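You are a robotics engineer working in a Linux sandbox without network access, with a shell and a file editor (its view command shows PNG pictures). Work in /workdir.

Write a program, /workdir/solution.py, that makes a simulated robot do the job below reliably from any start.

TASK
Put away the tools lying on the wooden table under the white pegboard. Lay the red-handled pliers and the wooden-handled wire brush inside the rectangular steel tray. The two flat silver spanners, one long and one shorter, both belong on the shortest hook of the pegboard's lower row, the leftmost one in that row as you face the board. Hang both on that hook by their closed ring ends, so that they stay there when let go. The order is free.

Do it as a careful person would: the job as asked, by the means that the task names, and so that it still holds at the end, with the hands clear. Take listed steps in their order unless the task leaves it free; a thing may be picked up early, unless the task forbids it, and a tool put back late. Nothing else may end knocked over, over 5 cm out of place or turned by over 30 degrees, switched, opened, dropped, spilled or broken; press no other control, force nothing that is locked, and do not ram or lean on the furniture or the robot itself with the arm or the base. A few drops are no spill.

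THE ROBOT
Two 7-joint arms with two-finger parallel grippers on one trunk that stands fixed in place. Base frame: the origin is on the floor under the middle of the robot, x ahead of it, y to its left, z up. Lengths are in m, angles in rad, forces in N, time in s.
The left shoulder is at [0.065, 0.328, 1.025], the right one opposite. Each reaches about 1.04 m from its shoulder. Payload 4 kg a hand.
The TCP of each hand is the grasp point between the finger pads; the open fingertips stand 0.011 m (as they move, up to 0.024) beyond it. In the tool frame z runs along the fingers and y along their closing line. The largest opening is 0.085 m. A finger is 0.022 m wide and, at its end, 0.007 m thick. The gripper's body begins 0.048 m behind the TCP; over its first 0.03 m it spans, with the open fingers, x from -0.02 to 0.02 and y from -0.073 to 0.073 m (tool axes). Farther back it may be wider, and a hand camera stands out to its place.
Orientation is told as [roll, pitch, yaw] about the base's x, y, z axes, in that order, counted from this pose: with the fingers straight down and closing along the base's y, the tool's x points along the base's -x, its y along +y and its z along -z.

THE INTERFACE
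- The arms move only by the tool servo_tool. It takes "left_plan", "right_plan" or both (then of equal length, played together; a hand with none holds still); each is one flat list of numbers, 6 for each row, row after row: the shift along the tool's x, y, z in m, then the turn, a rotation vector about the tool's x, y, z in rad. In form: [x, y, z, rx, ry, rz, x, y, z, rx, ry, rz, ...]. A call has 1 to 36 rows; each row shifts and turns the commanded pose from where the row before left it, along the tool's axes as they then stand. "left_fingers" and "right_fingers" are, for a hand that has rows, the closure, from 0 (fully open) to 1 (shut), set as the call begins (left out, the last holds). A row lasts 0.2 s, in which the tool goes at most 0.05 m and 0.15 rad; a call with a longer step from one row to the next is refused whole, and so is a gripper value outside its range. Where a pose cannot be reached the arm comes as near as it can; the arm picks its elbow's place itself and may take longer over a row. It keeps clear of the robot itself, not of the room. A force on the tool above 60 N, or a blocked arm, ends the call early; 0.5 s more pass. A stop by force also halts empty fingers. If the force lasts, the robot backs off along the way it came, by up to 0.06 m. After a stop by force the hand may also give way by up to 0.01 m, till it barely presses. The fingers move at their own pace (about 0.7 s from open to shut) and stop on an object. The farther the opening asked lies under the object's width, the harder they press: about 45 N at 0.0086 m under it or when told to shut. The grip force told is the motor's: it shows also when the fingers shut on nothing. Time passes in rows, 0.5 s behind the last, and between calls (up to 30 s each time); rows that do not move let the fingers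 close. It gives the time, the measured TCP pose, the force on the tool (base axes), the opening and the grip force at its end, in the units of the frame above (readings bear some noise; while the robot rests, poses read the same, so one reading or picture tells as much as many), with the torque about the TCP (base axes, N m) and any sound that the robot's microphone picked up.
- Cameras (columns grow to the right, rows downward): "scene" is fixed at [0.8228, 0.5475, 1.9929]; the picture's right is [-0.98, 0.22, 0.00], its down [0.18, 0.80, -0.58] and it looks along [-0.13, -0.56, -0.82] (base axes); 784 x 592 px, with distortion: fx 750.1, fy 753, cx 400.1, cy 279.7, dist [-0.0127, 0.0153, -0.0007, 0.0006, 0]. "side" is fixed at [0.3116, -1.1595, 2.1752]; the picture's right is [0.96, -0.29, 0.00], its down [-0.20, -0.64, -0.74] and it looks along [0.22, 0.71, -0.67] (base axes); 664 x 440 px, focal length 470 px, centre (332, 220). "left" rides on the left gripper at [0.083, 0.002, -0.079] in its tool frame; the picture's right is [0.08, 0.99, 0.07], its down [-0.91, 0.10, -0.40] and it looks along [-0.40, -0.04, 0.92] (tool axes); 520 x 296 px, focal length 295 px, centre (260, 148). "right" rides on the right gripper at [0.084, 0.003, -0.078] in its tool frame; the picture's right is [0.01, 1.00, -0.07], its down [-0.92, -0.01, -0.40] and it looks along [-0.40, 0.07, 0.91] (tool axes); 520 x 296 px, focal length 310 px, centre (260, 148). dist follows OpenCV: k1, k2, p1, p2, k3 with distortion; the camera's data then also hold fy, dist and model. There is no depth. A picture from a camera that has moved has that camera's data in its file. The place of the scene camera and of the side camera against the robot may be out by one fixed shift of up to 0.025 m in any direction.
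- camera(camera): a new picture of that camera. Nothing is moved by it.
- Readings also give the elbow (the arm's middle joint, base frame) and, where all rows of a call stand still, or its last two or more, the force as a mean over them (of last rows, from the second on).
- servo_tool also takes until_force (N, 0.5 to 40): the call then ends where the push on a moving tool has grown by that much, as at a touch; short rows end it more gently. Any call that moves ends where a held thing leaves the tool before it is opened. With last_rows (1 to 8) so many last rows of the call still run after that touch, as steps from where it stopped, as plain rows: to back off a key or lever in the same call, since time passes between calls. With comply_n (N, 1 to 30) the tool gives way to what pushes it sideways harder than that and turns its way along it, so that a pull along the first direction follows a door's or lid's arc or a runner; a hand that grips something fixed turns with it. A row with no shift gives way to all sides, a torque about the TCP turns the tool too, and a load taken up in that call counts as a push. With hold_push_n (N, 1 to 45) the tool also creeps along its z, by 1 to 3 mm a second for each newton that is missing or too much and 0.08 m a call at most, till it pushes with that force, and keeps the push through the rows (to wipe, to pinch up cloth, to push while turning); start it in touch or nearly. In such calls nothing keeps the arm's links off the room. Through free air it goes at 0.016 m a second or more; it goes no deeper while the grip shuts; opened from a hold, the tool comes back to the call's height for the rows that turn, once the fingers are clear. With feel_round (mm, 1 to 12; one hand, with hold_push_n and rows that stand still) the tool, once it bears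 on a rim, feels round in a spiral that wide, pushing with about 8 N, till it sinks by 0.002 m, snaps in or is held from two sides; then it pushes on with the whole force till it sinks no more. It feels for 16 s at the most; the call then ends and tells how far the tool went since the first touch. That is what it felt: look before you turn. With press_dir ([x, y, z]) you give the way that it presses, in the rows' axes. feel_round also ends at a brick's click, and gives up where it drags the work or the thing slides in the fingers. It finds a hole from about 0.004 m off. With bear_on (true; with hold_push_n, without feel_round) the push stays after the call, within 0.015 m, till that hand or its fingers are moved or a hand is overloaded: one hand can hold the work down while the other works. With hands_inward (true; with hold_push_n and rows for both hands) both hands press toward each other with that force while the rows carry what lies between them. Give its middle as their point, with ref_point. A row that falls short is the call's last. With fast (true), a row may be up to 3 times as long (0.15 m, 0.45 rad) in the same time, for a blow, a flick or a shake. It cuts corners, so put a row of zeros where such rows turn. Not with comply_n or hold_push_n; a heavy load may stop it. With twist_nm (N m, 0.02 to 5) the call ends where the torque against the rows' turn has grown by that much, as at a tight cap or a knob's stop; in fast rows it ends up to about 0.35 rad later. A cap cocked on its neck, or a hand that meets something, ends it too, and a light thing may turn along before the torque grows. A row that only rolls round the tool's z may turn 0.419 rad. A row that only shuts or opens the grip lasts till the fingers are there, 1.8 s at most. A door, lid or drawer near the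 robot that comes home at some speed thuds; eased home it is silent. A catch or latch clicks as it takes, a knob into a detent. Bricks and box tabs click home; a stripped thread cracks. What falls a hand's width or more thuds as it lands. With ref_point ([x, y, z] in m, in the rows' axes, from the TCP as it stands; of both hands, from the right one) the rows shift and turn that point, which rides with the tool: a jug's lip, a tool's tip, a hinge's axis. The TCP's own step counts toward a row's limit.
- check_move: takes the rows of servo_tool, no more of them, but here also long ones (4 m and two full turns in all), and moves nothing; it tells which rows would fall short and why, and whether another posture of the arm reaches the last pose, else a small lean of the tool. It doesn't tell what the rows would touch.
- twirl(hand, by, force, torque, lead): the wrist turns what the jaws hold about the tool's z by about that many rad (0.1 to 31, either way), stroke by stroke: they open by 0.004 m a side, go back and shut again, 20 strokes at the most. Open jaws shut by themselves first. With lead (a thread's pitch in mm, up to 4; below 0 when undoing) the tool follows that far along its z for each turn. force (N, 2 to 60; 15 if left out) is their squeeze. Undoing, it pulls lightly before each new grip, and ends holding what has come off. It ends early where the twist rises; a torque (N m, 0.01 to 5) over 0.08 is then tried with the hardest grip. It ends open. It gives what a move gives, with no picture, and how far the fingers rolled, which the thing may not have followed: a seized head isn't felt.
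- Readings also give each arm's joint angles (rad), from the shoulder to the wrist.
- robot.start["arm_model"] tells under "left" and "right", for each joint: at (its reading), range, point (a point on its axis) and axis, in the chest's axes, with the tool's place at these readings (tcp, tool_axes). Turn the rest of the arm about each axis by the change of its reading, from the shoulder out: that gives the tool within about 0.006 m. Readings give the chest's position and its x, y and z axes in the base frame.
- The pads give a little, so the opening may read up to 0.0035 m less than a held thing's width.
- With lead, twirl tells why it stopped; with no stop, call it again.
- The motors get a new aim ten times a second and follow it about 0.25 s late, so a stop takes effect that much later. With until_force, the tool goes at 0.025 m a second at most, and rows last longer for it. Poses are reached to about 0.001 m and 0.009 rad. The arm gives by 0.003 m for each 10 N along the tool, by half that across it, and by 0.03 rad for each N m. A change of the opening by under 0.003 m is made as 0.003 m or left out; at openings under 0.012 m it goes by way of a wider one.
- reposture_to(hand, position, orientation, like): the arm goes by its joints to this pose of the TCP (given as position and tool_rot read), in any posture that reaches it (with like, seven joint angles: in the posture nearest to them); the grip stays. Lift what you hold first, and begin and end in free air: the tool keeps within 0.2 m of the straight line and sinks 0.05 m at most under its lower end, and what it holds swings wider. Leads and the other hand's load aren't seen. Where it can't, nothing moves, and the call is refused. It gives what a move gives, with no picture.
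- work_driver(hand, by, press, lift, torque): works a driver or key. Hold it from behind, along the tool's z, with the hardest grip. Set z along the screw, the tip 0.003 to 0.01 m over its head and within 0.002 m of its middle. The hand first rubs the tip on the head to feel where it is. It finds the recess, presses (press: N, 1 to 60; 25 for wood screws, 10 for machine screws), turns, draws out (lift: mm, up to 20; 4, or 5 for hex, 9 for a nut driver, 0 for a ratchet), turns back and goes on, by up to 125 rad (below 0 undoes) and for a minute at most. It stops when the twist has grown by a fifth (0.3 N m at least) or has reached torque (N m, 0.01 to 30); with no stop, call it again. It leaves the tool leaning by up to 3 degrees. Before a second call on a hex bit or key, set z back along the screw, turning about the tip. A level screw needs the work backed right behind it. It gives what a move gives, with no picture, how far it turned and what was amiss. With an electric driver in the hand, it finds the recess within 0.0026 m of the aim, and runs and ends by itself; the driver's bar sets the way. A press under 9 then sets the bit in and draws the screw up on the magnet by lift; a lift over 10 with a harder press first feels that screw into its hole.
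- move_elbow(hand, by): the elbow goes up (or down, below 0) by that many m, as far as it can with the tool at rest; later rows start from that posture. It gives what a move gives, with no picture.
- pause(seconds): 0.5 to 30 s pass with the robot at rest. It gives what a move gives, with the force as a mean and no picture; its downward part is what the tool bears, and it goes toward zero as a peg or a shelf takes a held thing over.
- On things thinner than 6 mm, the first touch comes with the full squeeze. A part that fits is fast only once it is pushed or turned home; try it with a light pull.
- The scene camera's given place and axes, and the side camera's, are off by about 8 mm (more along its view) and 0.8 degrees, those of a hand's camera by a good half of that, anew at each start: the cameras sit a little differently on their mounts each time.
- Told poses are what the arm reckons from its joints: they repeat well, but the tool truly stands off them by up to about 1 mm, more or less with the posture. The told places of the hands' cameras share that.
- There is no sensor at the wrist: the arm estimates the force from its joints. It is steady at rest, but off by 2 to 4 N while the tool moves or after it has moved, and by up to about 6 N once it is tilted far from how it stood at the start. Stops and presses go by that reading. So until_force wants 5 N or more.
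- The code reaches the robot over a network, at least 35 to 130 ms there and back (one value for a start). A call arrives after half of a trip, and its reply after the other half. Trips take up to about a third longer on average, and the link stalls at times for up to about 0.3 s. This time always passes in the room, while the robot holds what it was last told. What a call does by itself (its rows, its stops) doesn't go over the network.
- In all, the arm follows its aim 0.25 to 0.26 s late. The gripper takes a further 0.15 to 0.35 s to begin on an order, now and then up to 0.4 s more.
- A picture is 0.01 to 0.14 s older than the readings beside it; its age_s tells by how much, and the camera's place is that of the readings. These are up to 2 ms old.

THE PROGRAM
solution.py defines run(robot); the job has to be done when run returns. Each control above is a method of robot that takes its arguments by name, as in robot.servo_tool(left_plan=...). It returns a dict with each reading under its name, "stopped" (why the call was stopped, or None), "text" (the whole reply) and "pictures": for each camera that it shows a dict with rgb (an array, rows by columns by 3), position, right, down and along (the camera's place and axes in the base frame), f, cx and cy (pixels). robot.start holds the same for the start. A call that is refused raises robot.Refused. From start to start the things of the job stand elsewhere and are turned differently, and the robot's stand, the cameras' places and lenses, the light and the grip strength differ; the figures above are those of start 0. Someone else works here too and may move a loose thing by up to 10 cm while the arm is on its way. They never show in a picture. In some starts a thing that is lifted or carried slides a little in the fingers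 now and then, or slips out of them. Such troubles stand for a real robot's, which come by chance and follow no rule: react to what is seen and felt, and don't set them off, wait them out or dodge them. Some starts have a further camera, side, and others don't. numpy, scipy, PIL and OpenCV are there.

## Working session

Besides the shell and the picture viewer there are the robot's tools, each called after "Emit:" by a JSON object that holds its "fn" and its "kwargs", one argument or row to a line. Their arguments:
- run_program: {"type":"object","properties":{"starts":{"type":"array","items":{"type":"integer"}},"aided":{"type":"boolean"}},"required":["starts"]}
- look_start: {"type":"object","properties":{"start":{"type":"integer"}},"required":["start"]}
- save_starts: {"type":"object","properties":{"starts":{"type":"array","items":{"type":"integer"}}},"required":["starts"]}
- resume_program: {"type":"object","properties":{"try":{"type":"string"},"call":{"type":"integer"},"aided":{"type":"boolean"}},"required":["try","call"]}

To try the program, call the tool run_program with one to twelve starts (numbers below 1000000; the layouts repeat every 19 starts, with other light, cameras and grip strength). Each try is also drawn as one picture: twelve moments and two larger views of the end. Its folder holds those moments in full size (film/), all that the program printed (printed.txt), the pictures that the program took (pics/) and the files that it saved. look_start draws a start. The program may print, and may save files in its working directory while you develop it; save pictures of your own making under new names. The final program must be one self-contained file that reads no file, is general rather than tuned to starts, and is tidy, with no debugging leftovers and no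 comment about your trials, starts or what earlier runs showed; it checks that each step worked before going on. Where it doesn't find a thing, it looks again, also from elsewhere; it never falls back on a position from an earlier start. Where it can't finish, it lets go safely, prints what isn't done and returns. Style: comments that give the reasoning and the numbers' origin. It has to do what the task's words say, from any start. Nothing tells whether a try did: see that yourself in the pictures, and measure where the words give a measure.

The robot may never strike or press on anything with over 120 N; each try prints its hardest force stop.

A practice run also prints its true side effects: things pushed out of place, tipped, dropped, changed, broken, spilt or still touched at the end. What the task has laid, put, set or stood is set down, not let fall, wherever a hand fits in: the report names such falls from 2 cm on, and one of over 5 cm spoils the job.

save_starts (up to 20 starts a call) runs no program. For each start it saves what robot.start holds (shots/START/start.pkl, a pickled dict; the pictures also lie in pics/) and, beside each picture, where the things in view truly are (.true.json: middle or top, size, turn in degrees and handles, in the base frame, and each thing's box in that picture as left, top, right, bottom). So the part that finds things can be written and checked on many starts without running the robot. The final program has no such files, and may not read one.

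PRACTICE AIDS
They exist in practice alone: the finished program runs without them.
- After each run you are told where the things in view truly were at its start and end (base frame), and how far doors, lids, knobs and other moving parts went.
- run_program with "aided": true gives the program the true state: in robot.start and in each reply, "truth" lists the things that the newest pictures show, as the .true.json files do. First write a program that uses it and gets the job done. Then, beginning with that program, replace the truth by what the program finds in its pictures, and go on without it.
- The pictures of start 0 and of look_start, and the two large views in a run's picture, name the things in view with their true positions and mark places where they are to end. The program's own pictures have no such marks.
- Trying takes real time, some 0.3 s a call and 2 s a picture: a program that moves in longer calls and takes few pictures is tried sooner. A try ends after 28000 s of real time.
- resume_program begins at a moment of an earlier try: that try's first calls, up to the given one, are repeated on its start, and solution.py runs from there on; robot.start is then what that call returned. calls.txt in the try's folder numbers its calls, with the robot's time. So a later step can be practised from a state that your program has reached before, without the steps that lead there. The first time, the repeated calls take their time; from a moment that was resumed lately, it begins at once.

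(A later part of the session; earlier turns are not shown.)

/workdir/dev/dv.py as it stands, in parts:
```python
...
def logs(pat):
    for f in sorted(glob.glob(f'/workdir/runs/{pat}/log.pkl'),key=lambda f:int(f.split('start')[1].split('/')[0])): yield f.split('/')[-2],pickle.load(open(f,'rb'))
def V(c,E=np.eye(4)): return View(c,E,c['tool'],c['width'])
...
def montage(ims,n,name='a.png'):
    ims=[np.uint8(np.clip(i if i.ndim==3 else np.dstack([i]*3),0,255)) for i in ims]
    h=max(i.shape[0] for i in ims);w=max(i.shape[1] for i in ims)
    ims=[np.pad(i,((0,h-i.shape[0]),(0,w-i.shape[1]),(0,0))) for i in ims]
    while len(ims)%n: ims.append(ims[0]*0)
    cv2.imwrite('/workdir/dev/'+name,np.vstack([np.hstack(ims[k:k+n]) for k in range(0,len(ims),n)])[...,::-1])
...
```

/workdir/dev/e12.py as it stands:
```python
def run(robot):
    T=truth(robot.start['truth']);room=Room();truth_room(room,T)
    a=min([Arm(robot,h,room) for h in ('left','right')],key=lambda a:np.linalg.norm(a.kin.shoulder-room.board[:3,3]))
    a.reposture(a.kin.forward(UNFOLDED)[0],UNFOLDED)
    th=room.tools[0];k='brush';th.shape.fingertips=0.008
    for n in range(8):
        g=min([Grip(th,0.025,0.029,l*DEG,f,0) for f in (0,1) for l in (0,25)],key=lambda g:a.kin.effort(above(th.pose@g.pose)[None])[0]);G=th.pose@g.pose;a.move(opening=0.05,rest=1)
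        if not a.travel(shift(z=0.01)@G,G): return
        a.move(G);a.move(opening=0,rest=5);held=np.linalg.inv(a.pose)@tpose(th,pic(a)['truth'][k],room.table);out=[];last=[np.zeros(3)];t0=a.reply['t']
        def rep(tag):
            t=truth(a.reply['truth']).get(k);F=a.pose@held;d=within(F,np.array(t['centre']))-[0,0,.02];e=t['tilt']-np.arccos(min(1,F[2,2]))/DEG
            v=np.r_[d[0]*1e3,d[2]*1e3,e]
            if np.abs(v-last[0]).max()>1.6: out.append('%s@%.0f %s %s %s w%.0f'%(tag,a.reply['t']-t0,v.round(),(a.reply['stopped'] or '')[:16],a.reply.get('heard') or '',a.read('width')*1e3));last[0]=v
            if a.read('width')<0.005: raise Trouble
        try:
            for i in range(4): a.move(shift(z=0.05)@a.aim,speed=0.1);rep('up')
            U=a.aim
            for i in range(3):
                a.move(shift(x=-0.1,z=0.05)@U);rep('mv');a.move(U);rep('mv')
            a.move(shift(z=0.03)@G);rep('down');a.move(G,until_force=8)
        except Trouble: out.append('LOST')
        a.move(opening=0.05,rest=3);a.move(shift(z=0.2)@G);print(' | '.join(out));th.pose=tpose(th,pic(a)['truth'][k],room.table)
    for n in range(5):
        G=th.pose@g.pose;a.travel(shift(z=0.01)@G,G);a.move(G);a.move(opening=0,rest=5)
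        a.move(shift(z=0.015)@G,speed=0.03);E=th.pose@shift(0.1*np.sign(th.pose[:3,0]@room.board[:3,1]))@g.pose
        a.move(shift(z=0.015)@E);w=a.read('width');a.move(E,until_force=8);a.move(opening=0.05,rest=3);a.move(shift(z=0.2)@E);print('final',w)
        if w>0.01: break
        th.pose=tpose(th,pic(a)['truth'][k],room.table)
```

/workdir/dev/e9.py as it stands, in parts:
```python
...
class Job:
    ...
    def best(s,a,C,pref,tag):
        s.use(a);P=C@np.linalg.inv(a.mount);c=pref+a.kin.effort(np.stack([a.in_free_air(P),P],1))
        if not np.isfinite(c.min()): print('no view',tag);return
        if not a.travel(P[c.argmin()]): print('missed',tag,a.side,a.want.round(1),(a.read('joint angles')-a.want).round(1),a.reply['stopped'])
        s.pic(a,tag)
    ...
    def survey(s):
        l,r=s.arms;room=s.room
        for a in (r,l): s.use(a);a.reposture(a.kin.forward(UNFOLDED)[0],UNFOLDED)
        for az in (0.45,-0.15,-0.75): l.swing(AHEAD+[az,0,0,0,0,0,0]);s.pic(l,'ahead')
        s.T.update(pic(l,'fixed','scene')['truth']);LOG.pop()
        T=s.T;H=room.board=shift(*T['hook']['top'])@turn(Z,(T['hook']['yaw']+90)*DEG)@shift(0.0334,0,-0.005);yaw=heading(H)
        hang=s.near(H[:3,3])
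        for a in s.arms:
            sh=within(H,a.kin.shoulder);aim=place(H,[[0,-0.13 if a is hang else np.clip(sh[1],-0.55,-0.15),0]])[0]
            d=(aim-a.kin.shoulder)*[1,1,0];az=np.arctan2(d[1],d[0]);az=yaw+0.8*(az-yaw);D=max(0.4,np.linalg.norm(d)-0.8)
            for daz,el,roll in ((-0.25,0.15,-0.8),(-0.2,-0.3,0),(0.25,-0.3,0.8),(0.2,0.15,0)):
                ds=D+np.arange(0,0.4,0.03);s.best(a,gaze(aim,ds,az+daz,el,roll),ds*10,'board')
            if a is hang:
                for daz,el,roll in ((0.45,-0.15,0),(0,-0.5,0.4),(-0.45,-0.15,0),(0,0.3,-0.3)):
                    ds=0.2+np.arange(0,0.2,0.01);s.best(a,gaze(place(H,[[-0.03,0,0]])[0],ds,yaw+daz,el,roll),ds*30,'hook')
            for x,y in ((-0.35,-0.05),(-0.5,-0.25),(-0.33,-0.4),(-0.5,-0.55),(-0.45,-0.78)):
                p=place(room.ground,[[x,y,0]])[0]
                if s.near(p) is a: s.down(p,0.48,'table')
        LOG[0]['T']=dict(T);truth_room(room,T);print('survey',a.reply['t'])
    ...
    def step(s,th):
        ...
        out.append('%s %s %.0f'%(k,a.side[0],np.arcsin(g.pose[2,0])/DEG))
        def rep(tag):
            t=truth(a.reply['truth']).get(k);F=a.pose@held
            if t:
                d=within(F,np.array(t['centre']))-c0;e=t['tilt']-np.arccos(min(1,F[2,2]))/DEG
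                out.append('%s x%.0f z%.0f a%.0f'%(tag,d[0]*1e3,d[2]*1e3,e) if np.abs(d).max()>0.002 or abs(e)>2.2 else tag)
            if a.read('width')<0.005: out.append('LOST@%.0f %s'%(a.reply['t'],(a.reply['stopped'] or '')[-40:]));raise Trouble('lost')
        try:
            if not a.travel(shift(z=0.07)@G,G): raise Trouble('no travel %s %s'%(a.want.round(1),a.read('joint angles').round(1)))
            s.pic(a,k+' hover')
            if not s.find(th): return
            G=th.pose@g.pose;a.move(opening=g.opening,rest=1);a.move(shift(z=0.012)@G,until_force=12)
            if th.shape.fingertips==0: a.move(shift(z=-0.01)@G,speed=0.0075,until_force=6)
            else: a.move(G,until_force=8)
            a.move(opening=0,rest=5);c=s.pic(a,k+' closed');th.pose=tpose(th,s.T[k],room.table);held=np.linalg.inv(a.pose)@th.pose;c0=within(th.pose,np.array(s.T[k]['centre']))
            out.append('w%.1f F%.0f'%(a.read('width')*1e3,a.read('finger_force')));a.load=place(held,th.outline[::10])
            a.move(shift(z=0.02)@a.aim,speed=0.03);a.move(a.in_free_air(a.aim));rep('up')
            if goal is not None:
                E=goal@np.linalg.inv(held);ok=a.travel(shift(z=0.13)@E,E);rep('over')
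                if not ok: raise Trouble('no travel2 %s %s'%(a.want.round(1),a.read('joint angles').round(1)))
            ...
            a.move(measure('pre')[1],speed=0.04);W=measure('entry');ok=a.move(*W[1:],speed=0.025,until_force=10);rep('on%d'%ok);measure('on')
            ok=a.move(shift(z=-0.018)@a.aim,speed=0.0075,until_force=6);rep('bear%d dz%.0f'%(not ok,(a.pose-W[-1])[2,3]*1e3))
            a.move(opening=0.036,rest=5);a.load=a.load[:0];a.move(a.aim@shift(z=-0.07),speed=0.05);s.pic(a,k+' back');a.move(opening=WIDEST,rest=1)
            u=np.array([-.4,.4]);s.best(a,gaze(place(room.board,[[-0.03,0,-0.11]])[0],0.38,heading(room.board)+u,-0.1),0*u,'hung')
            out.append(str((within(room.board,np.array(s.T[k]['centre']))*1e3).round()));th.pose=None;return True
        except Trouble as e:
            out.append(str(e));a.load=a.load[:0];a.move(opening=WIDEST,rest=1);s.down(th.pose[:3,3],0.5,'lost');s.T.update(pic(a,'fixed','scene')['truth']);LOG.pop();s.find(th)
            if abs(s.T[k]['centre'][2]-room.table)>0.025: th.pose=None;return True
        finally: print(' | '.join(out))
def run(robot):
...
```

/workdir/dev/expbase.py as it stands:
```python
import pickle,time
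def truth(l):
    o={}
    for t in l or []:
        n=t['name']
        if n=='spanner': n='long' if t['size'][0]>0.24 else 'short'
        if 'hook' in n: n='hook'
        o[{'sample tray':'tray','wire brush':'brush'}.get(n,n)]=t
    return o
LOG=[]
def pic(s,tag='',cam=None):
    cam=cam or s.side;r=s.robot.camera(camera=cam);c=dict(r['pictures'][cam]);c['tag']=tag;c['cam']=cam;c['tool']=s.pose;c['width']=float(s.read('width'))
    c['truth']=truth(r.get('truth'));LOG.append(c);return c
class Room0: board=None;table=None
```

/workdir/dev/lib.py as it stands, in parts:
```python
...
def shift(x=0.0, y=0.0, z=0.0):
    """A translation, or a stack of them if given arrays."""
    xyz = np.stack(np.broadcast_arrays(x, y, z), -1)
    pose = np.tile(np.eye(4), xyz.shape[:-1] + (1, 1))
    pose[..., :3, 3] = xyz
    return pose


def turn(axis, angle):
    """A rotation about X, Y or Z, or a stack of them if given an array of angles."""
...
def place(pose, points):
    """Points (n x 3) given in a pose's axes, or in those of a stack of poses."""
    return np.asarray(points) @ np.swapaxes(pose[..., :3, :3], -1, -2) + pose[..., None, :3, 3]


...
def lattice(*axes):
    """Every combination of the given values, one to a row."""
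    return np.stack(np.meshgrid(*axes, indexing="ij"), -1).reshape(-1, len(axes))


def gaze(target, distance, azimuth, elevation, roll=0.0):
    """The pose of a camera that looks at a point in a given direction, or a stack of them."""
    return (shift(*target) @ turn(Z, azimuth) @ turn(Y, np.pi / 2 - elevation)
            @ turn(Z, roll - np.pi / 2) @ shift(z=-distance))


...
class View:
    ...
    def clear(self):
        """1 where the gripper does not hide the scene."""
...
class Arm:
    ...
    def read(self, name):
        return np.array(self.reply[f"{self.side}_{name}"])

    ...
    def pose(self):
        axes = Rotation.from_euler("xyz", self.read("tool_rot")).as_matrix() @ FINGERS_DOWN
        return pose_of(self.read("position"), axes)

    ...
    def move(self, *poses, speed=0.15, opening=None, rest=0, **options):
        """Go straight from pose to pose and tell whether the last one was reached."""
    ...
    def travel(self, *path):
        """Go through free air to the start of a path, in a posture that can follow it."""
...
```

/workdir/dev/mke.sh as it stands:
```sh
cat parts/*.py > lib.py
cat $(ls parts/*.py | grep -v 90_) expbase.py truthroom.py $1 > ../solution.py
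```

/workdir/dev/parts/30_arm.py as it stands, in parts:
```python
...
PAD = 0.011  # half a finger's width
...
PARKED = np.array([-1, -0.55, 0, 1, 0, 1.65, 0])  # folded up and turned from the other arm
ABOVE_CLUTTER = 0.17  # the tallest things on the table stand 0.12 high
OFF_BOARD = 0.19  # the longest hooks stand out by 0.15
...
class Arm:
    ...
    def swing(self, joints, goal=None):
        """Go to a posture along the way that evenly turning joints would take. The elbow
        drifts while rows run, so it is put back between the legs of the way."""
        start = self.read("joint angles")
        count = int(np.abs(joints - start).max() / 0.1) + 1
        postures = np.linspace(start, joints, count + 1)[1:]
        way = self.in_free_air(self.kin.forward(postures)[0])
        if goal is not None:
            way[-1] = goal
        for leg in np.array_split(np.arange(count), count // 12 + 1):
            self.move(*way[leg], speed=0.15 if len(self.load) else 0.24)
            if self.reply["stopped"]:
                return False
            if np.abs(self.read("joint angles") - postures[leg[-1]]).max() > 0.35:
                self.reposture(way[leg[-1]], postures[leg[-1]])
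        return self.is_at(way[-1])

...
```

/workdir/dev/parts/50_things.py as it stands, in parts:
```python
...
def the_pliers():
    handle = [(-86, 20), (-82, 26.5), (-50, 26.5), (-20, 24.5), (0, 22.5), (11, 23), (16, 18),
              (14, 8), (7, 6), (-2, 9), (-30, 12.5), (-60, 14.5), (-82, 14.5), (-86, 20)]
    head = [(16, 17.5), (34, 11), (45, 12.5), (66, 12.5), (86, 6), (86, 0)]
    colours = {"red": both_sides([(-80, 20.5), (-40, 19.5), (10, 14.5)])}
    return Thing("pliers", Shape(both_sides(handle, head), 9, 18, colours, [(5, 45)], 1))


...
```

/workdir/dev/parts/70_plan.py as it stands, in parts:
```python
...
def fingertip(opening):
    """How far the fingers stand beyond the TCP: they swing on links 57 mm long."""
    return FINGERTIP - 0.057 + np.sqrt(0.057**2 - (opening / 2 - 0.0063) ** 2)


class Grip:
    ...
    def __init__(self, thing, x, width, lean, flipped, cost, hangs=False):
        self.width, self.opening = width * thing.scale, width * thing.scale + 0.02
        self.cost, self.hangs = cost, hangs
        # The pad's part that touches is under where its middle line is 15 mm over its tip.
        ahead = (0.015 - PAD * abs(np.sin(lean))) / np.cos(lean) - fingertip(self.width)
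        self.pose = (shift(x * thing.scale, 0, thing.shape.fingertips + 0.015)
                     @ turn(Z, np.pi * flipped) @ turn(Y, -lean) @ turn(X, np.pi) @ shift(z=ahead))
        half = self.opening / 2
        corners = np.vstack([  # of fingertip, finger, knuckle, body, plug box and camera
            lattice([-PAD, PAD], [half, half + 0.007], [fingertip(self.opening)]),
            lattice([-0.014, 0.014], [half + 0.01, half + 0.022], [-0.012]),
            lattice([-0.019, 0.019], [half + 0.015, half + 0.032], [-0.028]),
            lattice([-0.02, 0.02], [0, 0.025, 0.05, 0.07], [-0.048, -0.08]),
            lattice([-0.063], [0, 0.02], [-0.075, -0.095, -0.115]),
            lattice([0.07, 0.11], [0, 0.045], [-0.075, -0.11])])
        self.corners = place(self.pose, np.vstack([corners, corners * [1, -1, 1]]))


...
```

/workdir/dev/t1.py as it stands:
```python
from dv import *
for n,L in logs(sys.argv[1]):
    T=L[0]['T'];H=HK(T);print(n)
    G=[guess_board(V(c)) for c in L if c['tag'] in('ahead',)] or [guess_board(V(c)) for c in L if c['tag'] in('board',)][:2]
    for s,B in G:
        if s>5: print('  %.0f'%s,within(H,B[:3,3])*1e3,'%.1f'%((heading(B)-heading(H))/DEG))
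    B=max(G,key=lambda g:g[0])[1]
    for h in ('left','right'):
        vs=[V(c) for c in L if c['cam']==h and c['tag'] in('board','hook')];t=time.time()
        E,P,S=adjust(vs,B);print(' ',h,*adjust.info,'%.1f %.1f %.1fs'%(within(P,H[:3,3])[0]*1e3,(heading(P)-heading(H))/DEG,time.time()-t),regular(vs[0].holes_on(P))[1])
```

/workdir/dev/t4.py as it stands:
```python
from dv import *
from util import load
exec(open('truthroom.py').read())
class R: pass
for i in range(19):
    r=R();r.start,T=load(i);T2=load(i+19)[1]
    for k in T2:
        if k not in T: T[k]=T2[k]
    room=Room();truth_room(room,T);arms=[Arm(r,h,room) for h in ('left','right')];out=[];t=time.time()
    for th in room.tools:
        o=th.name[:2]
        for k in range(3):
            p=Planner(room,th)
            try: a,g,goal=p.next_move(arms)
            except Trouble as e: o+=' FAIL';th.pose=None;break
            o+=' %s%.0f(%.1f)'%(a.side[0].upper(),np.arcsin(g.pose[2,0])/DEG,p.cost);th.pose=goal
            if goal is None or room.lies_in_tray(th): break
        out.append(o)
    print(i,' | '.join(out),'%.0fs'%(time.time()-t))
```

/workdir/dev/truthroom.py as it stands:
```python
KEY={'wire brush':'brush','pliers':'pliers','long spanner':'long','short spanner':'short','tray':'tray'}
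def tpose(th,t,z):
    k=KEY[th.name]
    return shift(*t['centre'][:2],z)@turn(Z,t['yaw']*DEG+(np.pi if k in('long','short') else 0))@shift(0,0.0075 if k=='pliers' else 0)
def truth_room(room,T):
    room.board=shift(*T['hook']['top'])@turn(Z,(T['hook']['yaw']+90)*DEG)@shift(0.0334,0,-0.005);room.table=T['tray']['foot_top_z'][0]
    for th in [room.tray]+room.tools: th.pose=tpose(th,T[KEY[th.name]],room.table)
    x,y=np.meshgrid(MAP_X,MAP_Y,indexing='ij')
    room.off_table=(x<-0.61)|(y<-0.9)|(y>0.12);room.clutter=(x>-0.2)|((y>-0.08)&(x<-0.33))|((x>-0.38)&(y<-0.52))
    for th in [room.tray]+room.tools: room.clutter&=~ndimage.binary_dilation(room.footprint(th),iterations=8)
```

```bash
cd /workdir/runs/017_start11; cat printed.txt; cat calls.txt | tr '\n' ';'; ls pics | grep right.png; cd ../../dev; python - <<'E'
from dv import *
montage([cv2.imread(f)[...,::-1] for f in sorted(glob.glob('../runs/017_start11/pics/*right.png'))[1:]]+[cv2.resize(cv2.imread(sorted(glob.glob('../runs/017_start11/film/*'))[-1])[...,::-1],(400,296))],3)
E
```

```text
1 5.9 s reposture_to;2 7.3 s servo_tool;3 10.6 s servo_tool;4 12.4 s servo_tool;5 13.1 s servo_tool;6 15.3 s servo_tool;7 15.4 s camera;8 16.5 s servo_tool;9 17.6 s servo_tool;10 18.8 s servo_tool;11 20.0 s servo_tool;12 21.5 s servo_tool;13 22.8 s servo_tool;14 24.2 s servo_tool;15 26.3 s servo_tool;16 27.6 s servo_tool;17 29.1 s servo_tool;18 31.6 s servo_tool;19 33.4 s servo_tool;20 34.9 s servo_tool;21 36.9 s servo_tool;22 36.9 s camera;23 37.7 s servo_tool;24 38.9 s servo_tool;25 40.6 s servo_tool;26 41.4 s servo_tool;27 43.5 s servo_tool;28 43.5 s camera;29 44.7 s servo_tool;30 45.9 s servo_tool;31 47.0 s servo_tool;32 48.2 s servo_tool;33 49.7 s servo_tool;34 51.2 s servo_tool;35 52.5 s servo_tool;36 54.1 s servo_tool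;37 55.6 s servo_tool;38 57.1 s servo_tool;39 58.8 s servo_tool;40 60.6 s servo_tool;41 62.1 s servo_tool;42 64.2 s servo_tool;43 64.3 s camera;44 65.0 s servo_tool;45 66.2 s servo_tool;46 68.0 s servo_tool;000_right.png
009_right.png
028_right.png
035_right.png
054_right.png
```

View /workdir/dev/a.png

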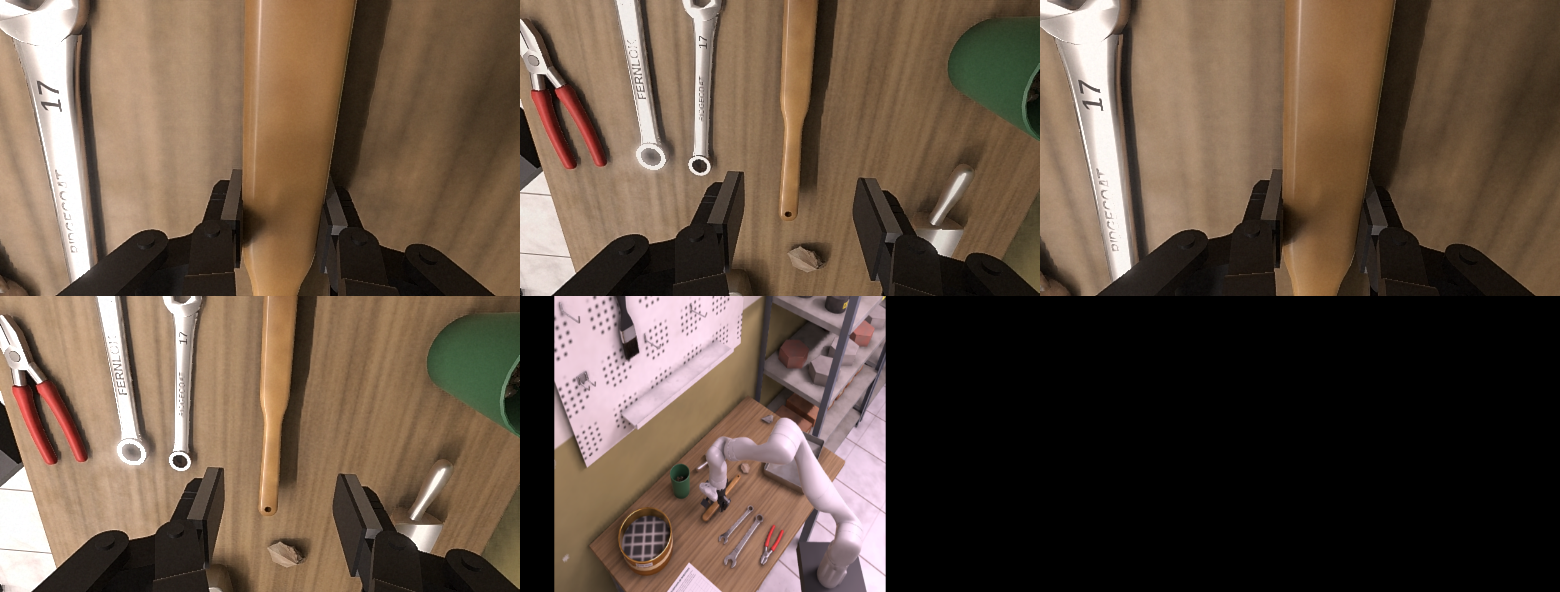

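```bash
cd /workdir/dev; python - <<'E'
s=open('e12.py').read()
s=s.replace("range(8)","range(5)").replace("if not a.travel(shift(z=0.01)@G,G): return","a.travel(shift(z=0.06)@G,G);th.pose=tpose(th,pic(a)['truth'][k],room.table);G=th.pose@g.pose;a.move(shift(z=0.06)@G)")
open('e12.py','w').write(s)
E
sh mke.sh e12.py
```

```text
(no output)
```

Emit:
{"fn": "run_program", "kwargs": {
  "starts": [1,11],
  "aided": true
}}

```text
start 1: the program ran to its end; ended at 165 s after 125 calls; force stops 0; side effects: none; picture: runs/018_start1/film.png
truly, at the start (base frame, m): pliers middle [0.703, -0.184, 0.773], turned 26.0 degrees; sample tray middle [0.928, -0.356, 0.788], turned 78.0 degrees; wire brush middle [0.791, 0.027, 0.785], turned 129.0 degrees; spanner middle [0.563, -0.033, 0.771], turned -60.0 degrees; bottom left pegboard hook top [0.783, 0.508, 1.427], turned -51.0 degrees; spanner middle [0.699, 0.002, 0.77], turned 126.0 degrees; intake form middle [0.429, 0.24, 0.766], its own corners [[0.302, 0.223, 0.766], [0.403, 0.114, 0.766], [0.557, 0.257, 0.766], [0.456, 0.365, 0.766]], 100% lying open
truly, at the end (base frame, m): pliers middle [0.703, -0.184, 0.773], turned 26.0 degrees; sample tray middle [0.928, -0.356, 0.788], turned 78.0 degrees; wire brush middle [0.808, -0.046, 0.785], turned 129.0 degrees; spanner middle [0.563, -0.033, 0.771], turned -60.0 degrees; bottom left pegboard hook top [0.783, 0.508, 1.427], turned -51.0 degrees; spanner middle [0.699, 0.002, 0.77], turned 126.0 degrees; chippings beaker middle [0.848, 0.224, 0.825], turned 88.0 degrees; sample scoop middle [1.015, 0.084, 0.786], turned -175.0 degrees; rock lump middle [1.041, -0.058, 0.781], turned 172.0 degrees; intake form middle [0.429,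 0.24, 0.766], its own corners [[0.302, 0.223, 0.766], [0.403, 0.114, 0.766], [0.557, 0.257, 0.766], [0.456, 0.365, 0.766]], 100% lying open; sieve with pan middle [0.667, 0.434, 0.825], turned -82.0 degrees; rock lump middle [1.098, -0.177, 0.784], turned 157.0 degrees
up@5 [-1. -3.  1.]   w30 | mv@8 [-3. -5.  4.]   w30
mv@6 [-0. -3.  1.]   w30
up@4 [ -21. -148.    0.] stopped in row 3 thud w0 | LOST
up@2 [ -1. -17.  -1.]   w0 | LOST
up@1 [ -0. -10.  -0.]   w0 | LOST
final 0.0
final 0.0
final 0.0
final 0.0
final 0.0

start 11: the program ran to its end; ended at 138 s after 99 calls; force stops 0; side effects: none; picture: runs/018_start11/film.png
truly, at the start (base frame, m): pliers middle [0.304, -0.433, 0.773], turned 60.0 degrees; sample tray middle [0.14, -0.837, 0.788], turned -117.0 degrees; wire brush middle [0.512, -0.591, 0.785], turned 51.0 degrees; spanner middle [0.406, -0.45, 0.771], turned 53.0 degrees; bottom left pegboard hook top [0.933, -0.536, 1.427], turned -131.0 degrees; spanner middle [0.44, -0.517, 0.77], turned 46.0 degrees; jaw crusher hopper lid middle [0.505, 0.639, 0.935], turned to -0.0 degrees (shut 0.0, open 100.0); intake form middle [0.606, -0.237, 0.766], its own corners [[0.566, -0.115, 0.766], [0.477, -0.234, 0.765], [0.645, -0.36, 0.765], [0.734, -0.241, 0.765]], 100% lying open
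truly, at the end (base frame, m): pliers middle [0.304, -0.433, 0.773], turned 60.0 degrees; sample tray middle [0.14, -0.837, 0.788], turned -117.0 degrees; wire brush middle [0.557, -0.508, 0.785], turned 48.0 degrees; spanner middle [0.406, -0.45, 0.771], turned 53.0 degrees; bottom left pegboard hook top [0.933, -0.536, 1.427], turned -131.0 degrees; spanner middle [0.44, -0.517, 0.77], turned 46.0 degrees; chippings beaker middle [0.701, -0.669, 0.825], turned 57.0 degrees; sieve with pan middle [0.822, -0.411, 0.819], turned -176.0 degrees; intake form middle [0.606, -0.237, 0.766], its own corners [[0.566, -0.115, 0.766], [0.477, -0.234, 0.765], [0.645, -0.36, 0.765], [0.734, -0.241, 0.765]], 100% lying open; jaw crusher hopper lid middle [0.505, 0.639, 0.935], turned to -0.0 degrees (shut 0.0, open 100.0); sample scoop middle [0.556, -0.83, 0.786], turned 44.0 degrees; rock lump middle [0.39, -0.792, 0.78], turned 85.0 degrees
truly, parts that move: jaw crusher hopper lid turns from 0 (shut) to 100 (open) degrees: -0 at the start, -0 to -0 on the way, -0 at the end
mv@6 [-1. -2.  1.]   w30
mv@10 [-0. -4.  1.]   w30
up@2 [ -7. -99.  -0.] stopped in row 3  w0 | LOST
up@2 [ -1. -51.   0.] stopped in row 3  w0 | LOST

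final 0.0295
```

```bash
cd /workdir/dev; python - <<'E'
s=open('e12.py').read()
s=s[:s.index("    for n in range(5):\n        G=th.pose@g.pose;a.travel")]
s+="        if 'LOST' not in out: break\n"
s=s.replace(">1.6",">1.2").replace("range(3):\n                a.move(shift(x=-0.1","range(1):\n                a.move(shift(x=-0.1")
open('e13.py','w').write(s)
E
sh mke.sh e13.py
```

```text
(no output)
```

Emit:
{"fn": "run_program", "kwargs": {
  "starts": [8,27,6,25,8,27],
  "aided": true
}}

```text
start 8: the program ran to its end; ended at 31 s after 19 calls; force stops 0; side effects: none; picture: runs/019_start8/film.png
truly, at the start (base frame, m): pliers middle [0.557, 0.242, 0.768], turned 137.0 degrees; sample tray middle [0.858, 0.071, 0.783], turned -52.0 degrees; wire brush middle [0.594, 0.53, 0.781], turned -30.0 degrees; spanner middle [0.51, 0.393, 0.766], turned 125.0 degrees; bottom left pegboard hook top [0.626, 0.919, 1.423], turned -45.0 degrees; spanner middle [0.577, 0.412, 0.765], turned 121.0 degrees
truly, at the end (base frame, m): pliers middle [0.557, 0.242, 0.768], turned 137.0 degrees; sample tray middle [0.858, 0.071, 0.783], turned -52.0 degrees; wire brush middle [0.595, 0.531, 0.781], turned -30.0 degrees; spanner middle [0.51, 0.393, 0.766], turned 125.0 degrees; bottom left pegboard hook top [0.626, 0.919, 1.423], turned -45.0 degrees; spanner middle [0.577, 0.412, 0.765], turned 121.0 degrees; chippings beaker middle [0.7, 0.606, 0.821], turned 126.0 degrees; sample scoop middle [0.877, 0.589, 0.782], turned 131.0 degrees; intake form middle [0.305, 0.612, 0.761], its own corners [[0.18, 0.581, 0.761], [0.292, 0.484, 0.761], [0.429, 0.643, 0.761], [0.317, 0.74, 0.761]], 100% lying open; sieve with pan middle [0.557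, 0.867, 0.82], turned -12.0 degrees; rock lump middle [0.911, 0.322, 0.776], turned 161.0 degrees
up@3 [-0. -4.  1.]   w30

start 27: the program ran to its end; ended at 29 s after 19 calls; force stops 0; side effects: none; picture: runs/019_start27/film.png
truly, at the start (base frame, m): pliers middle [0.557, 0.242, 0.768], turned 137.0 degrees; sample tray middle [0.858, 0.071, 0.783], turned -52.0 degrees; wire brush middle [0.594, 0.53, 0.781], turned -30.0 degrees; spanner middle [0.51, 0.393, 0.766], turned 125.0 degrees; bottom left pegboard hook top [0.626, 0.919, 1.423], turned -45.0 degrees; spanner middle [0.577, 0.412, 0.765], turned 121.0 degrees
truly, at the end (base frame, m): pliers middle [0.557, 0.242, 0.768], turned 137.0 degrees; sample tray middle [0.858, 0.071, 0.783], turned -52.0 degrees; wire brush middle [0.594, 0.53, 0.781], turned -30.0 degrees; spanner middle [0.51, 0.393, 0.766], turned 125.0 degrees; bottom left pegboard hook top [0.626, 0.919, 1.423], turned -45.0 degrees; spanner middle [0.577, 0.412, 0.765], turned 121.0 degrees; chippings beaker middle [0.7, 0.606, 0.821], turned 126.0 degrees; sample scoop middle [0.877, 0.589, 0.782], turned 131.0 degrees; intake form middle [0.305, 0.612, 0.761], its own corners [[0.18, 0.581, 0.761], [0.292, 0.484, 0.761], [0.429, 0.643, 0.761], [0.317, 0.74, 0.761]], 100% lying open; sieve with pan middle [0.557, 0.867, 0.82], turned -12.0 degrees; rock lump middle [0.911, 0.322, 0.776], turned 161.0 degrees

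start 6: the program ran to its end; ended at 29 s after 19 calls; force stops 0; side effects: none; picture: runs/019_start6/film.png
truly, at the start (base frame, m): pliers middle [0.362, 0.512, 0.766], turned -54.0 degrees; sample tray middle [0.794, 0.184, 0.781], turned -169.0 degrees; wire brush middle [0.56, 0.623, 0.779], turned -51.0 degrees; spanner middle [0.467, 0.54, 0.764], turned 131.0 degrees; bottom left pegboard hook top [0.6, 1.011, 1.42], turned -47.0 degrees; spanner middle [0.536, 0.565, 0.763], turned 129.0 degrees
truly, at the end (base frame, m): pliers middle [0.362, 0.512, 0.766], turned -54.0 degrees; sample tray middle [0.794, 0.184, 0.781], turned -169.0 degrees; wire brush middle [0.56, 0.622, 0.779], turned -51.0 degrees; spanner middle [0.467, 0.54, 0.764], turned 131.0 degrees; bottom left pegboard hook top [0.6, 1.011, 1.42], turned -47.0 degrees; spanner middle [0.536, 0.565, 0.763], turned 129.0 degrees; chippings beaker middle [0.694, 0.728, 0.819], turned 150.0 degrees; sieve with pan middle [0.466, 0.862, 0.814], turned -18.0 degrees; sample scoop middle [0.857, 0.738, 0.779], turned 137.0 degrees; rock lump middle [0.872, 0.471, 0.774], turned 157.0 degrees; intake form middle [0.268, 0.717, 0.759], its own corners [[0.143, 0.69, 0.759], [0.251, 0.59, 0.759], [0.394, 0.743, 0.759], [0.286, 0.844, 0.759]], 100% lying open

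start 25: the program ran to its end; ended at 29 s after 19 calls; force stops 0; side effects: none; picture: runs/019_start25/film.png
truly, at the start (base frame, m): pliers middle [0.362, 0.512, 0.766], turned -54.0 degrees; sample tray middle [0.794, 0.184, 0.781], turned -169.0 degrees; wire brush middle [0.56, 0.623, 0.779], turned -51.0 degrees; spanner middle [0.467, 0.54, 0.764], turned 131.0 degrees; bottom left pegboard hook top [0.6, 1.011, 1.42], turned -47.0 degrees; spanner middle [0.536, 0.565, 0.763], turned 129.0 degrees
truly, at the end (base frame, m): pliers middle [0.362, 0.512, 0.766], turned -54.0 degrees; sample tray middle [0.794, 0.184, 0.781], turned -169.0 degrees; wire brush middle [0.56, 0.623, 0.779], turned -51.0 degrees; spanner middle [0.467, 0.54, 0.764], turned 131.0 degrees; bottom left pegboard hook top [0.6, 1.011, 1.42], turned -47.0 degrees; spanner middle [0.536, 0.565, 0.763], turned 129.0 degrees; chippings beaker middle [0.694, 0.728, 0.819], turned 150.0 degrees; sieve with pan middle [0.466, 0.862, 0.814], turned -18.0 degrees; sample scoop middle [0.857, 0.738, 0.779], turned 137.0 degrees; rock lump middle [0.872, 0.471, 0.774], turned 157.0 degrees; intake form middle [0.268, 0.717, 0.759], its own corners [[0.143, 0.69, 0.759], [0.251, 0.59, 0.759], [0.394, 0.743, 0.759], [0.286, 0.844, 0.759]], 100% lying open
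```

```bash
cd /workdir/dev; python - <<'E'
from dv import *
n,L=next(logs('014_start1'))
ims=[];seen=set()
for i,c in enumerate(L):
    if ' ' in c['tag'] and c['tag'] not in seen or c['tag'] in('hung','tray'):
        seen.add(c['tag']);im=(c['rgb']*(0.6+0.4*V(c).clear[...,None])).astype(np.uint8);im[...,2]|=np.uint8(60*(1-V(c).clear));im=cv2.resize(im,(390,222));cv2.putText(im,f"{i} {c['tag']}",(5,20),0,.6,(255,0,0),1);ims.append(im)
montage(ims,4)
E
python t1.py '014_*'
```

```text
014_start1
  56 [  46.33 -495.38   56.1 ] -5.7
  168 [  37.76 -357.26   51.  ] 0.4
  13 [40.84 42.15 21.86] 0.0
  left 962 0.019633975520053047 [ -2.73   0.21  -9.31 -11.88   7.49   1.87  -5.67 -10.26] [0.36 0.4  0.6  0.73 0.96 1.22 0.68 1.17] -33.5 -0.2 0.4s 0.02425506979244225
  right 600 0.018740778826754623 [-1.34 -0.44 -0.07  4.57 -5.6   3.58 -6.3  -8.22] [0.65 0.57 4.   0.86 1.33 2.08 1.05 1.35] -32.1 -0.1 0.2s 0.023901142774158515
014_start11
  99 [  23.2  -148.     70.96] 0.5
  left 941 0.021452726603367677 [ 2.45 -0.48 -2.46 -0.71  3.16  5.8  11.04 -5.04] [0.69 0.69 2.32 0.92 1.24 1.96 1.12 1.37] -33.7 0.2 0.3s 0.024321627628715602
  right 583 0.02464195863460234 [-2.66  6.85 -5.91 -0.72  4.77 -6.4  12.2  -6.31] [0.56 0.53 0.94 0.83 1.04 1.56 0.73 1.12] -35.0 0.2 0.3s 0.024244331888453794
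```

View /workdir/dev/a.png

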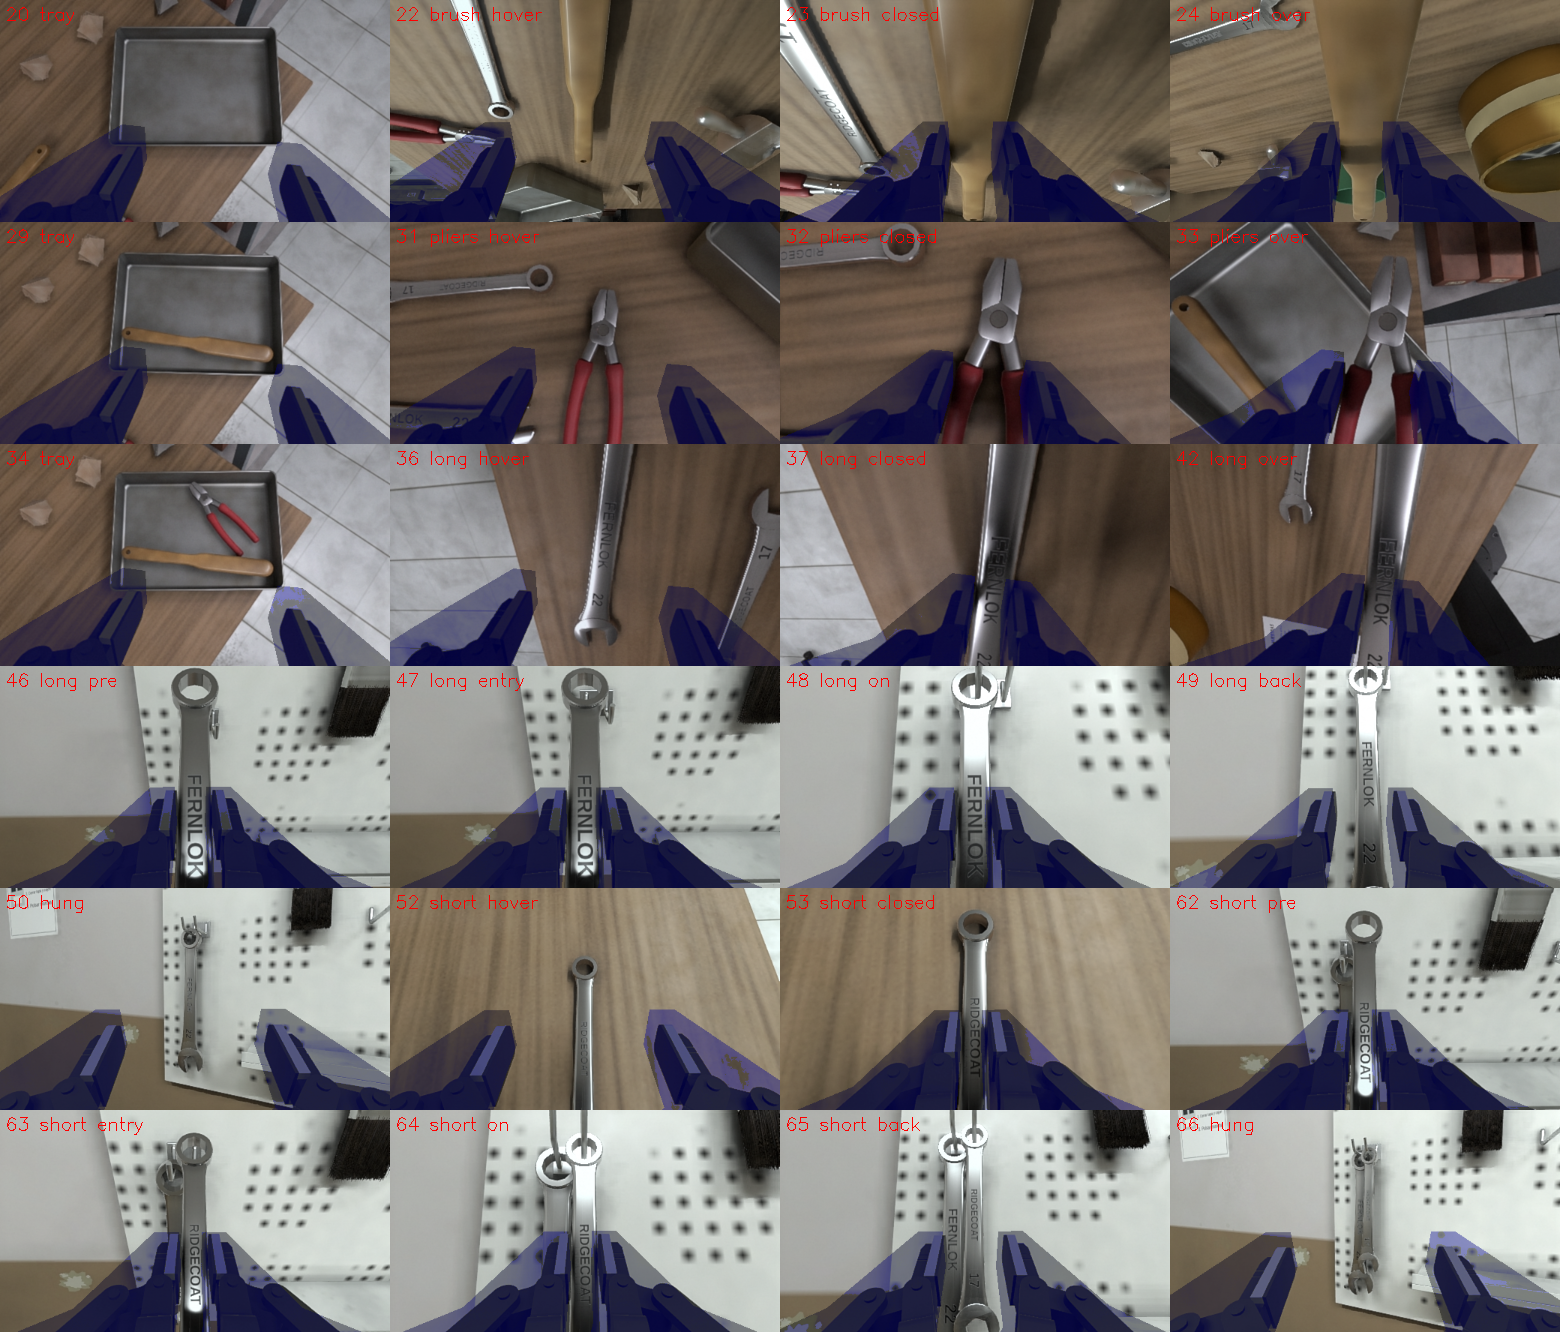

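```bash
cd /workdir/dev; python - <<'E'
s=open('parts/70_plan.py').read()
old=s[s.index("        corners = np.vstack([  # of fingertip"):s.index("            lattice([-0.02, 0.02], [0, 0.025")]
new='''        tip, root = (half + 0.007, fingertip(self.opening)), (half + 0.03, -0.028)
        finger = np.linspace([(-PAD, *tip), (PAD, *tip)], [(-0.018, *root), (0.018, *root)], 8)
        corners = np.vstack([  # of the finger's back, the knuckles, the plug box and the camera
            *finger,
'''
s=s.replace(old,new).replace("width * thing.scale + 0.02\n","width * thing.scale + 0.018\n")
open('parts/70_plan.py','w').write(s)
s=open('parts/30_arm.py').read()
s=s.replace("ABOVE_CLUTTER = 0.17","ABOVE_CLUTTER = 0.15").replace("speed=0.15 if len(self.load) else 0.24","speed=0.24")
open('parts/30_arm.py','w').write(s)
s=open('parts/50_things.py').read().replace("[(5, 45)]","[(5, 48)]")
open('parts/50_things.py','w').write(s)
s=open('e9.py').read()
s=s.replace("shift(z=0.07)@G,G","shift(z=0.1)@G,G").replace("a.move(opening=g.opening,rest=1);a.move(shift(z=0.012)@G,until_force=12)","a.move(shift(z=0.045)@G,opening=g.opening);a.move(shift(z=0.008)@G,until_force=12)")
s=s.replace("ds=0.2+np.arange(0,0.2,0.01);s.best(a,gaze(place(H,[[-0.03,0,0]])[0],ds,yaw+daz,el,roll),ds*30,'hook')","ds,u,w=lattice(0.2+np.arange(0,0.2,0.02),[-.3,-.15,0,.15,.3],[-.4,0,.4]).T;s.best(a,gaze(place(H,[[-0.03,0,0]])[0],ds,yaw+daz+u,el,roll)@turn(Y,w),ds*30+8*abs(u)+abs(w),'hook')")
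s=s.replace("else tag)","else '')").replace("print(' | '.join(out))","print(' | '.join(filter(None,out)))")
open('e9.py','w').write(s)
E
sh mke.sh e9.py; python t4.py | cut -d'|' -f1,2 | awk 'NR==2||NR==3||NR==6||NR==11||NR==14||NR==16'
```

```text
1 wi L18(14.7) R33(7.8) | pl R45(48.8) 
2 wi L45(8.3) | pl L33(7.0) 
5 wi L45(8.2) | pl L0(10.4) R33(2.0) 
10 wi L0(11.5) R45(3.5) | pl R45(3.8) 
13 wi R18(1.5) | pl R18(18.2) 
15 wi L45(9.4) | pl R33(20.8) 
```

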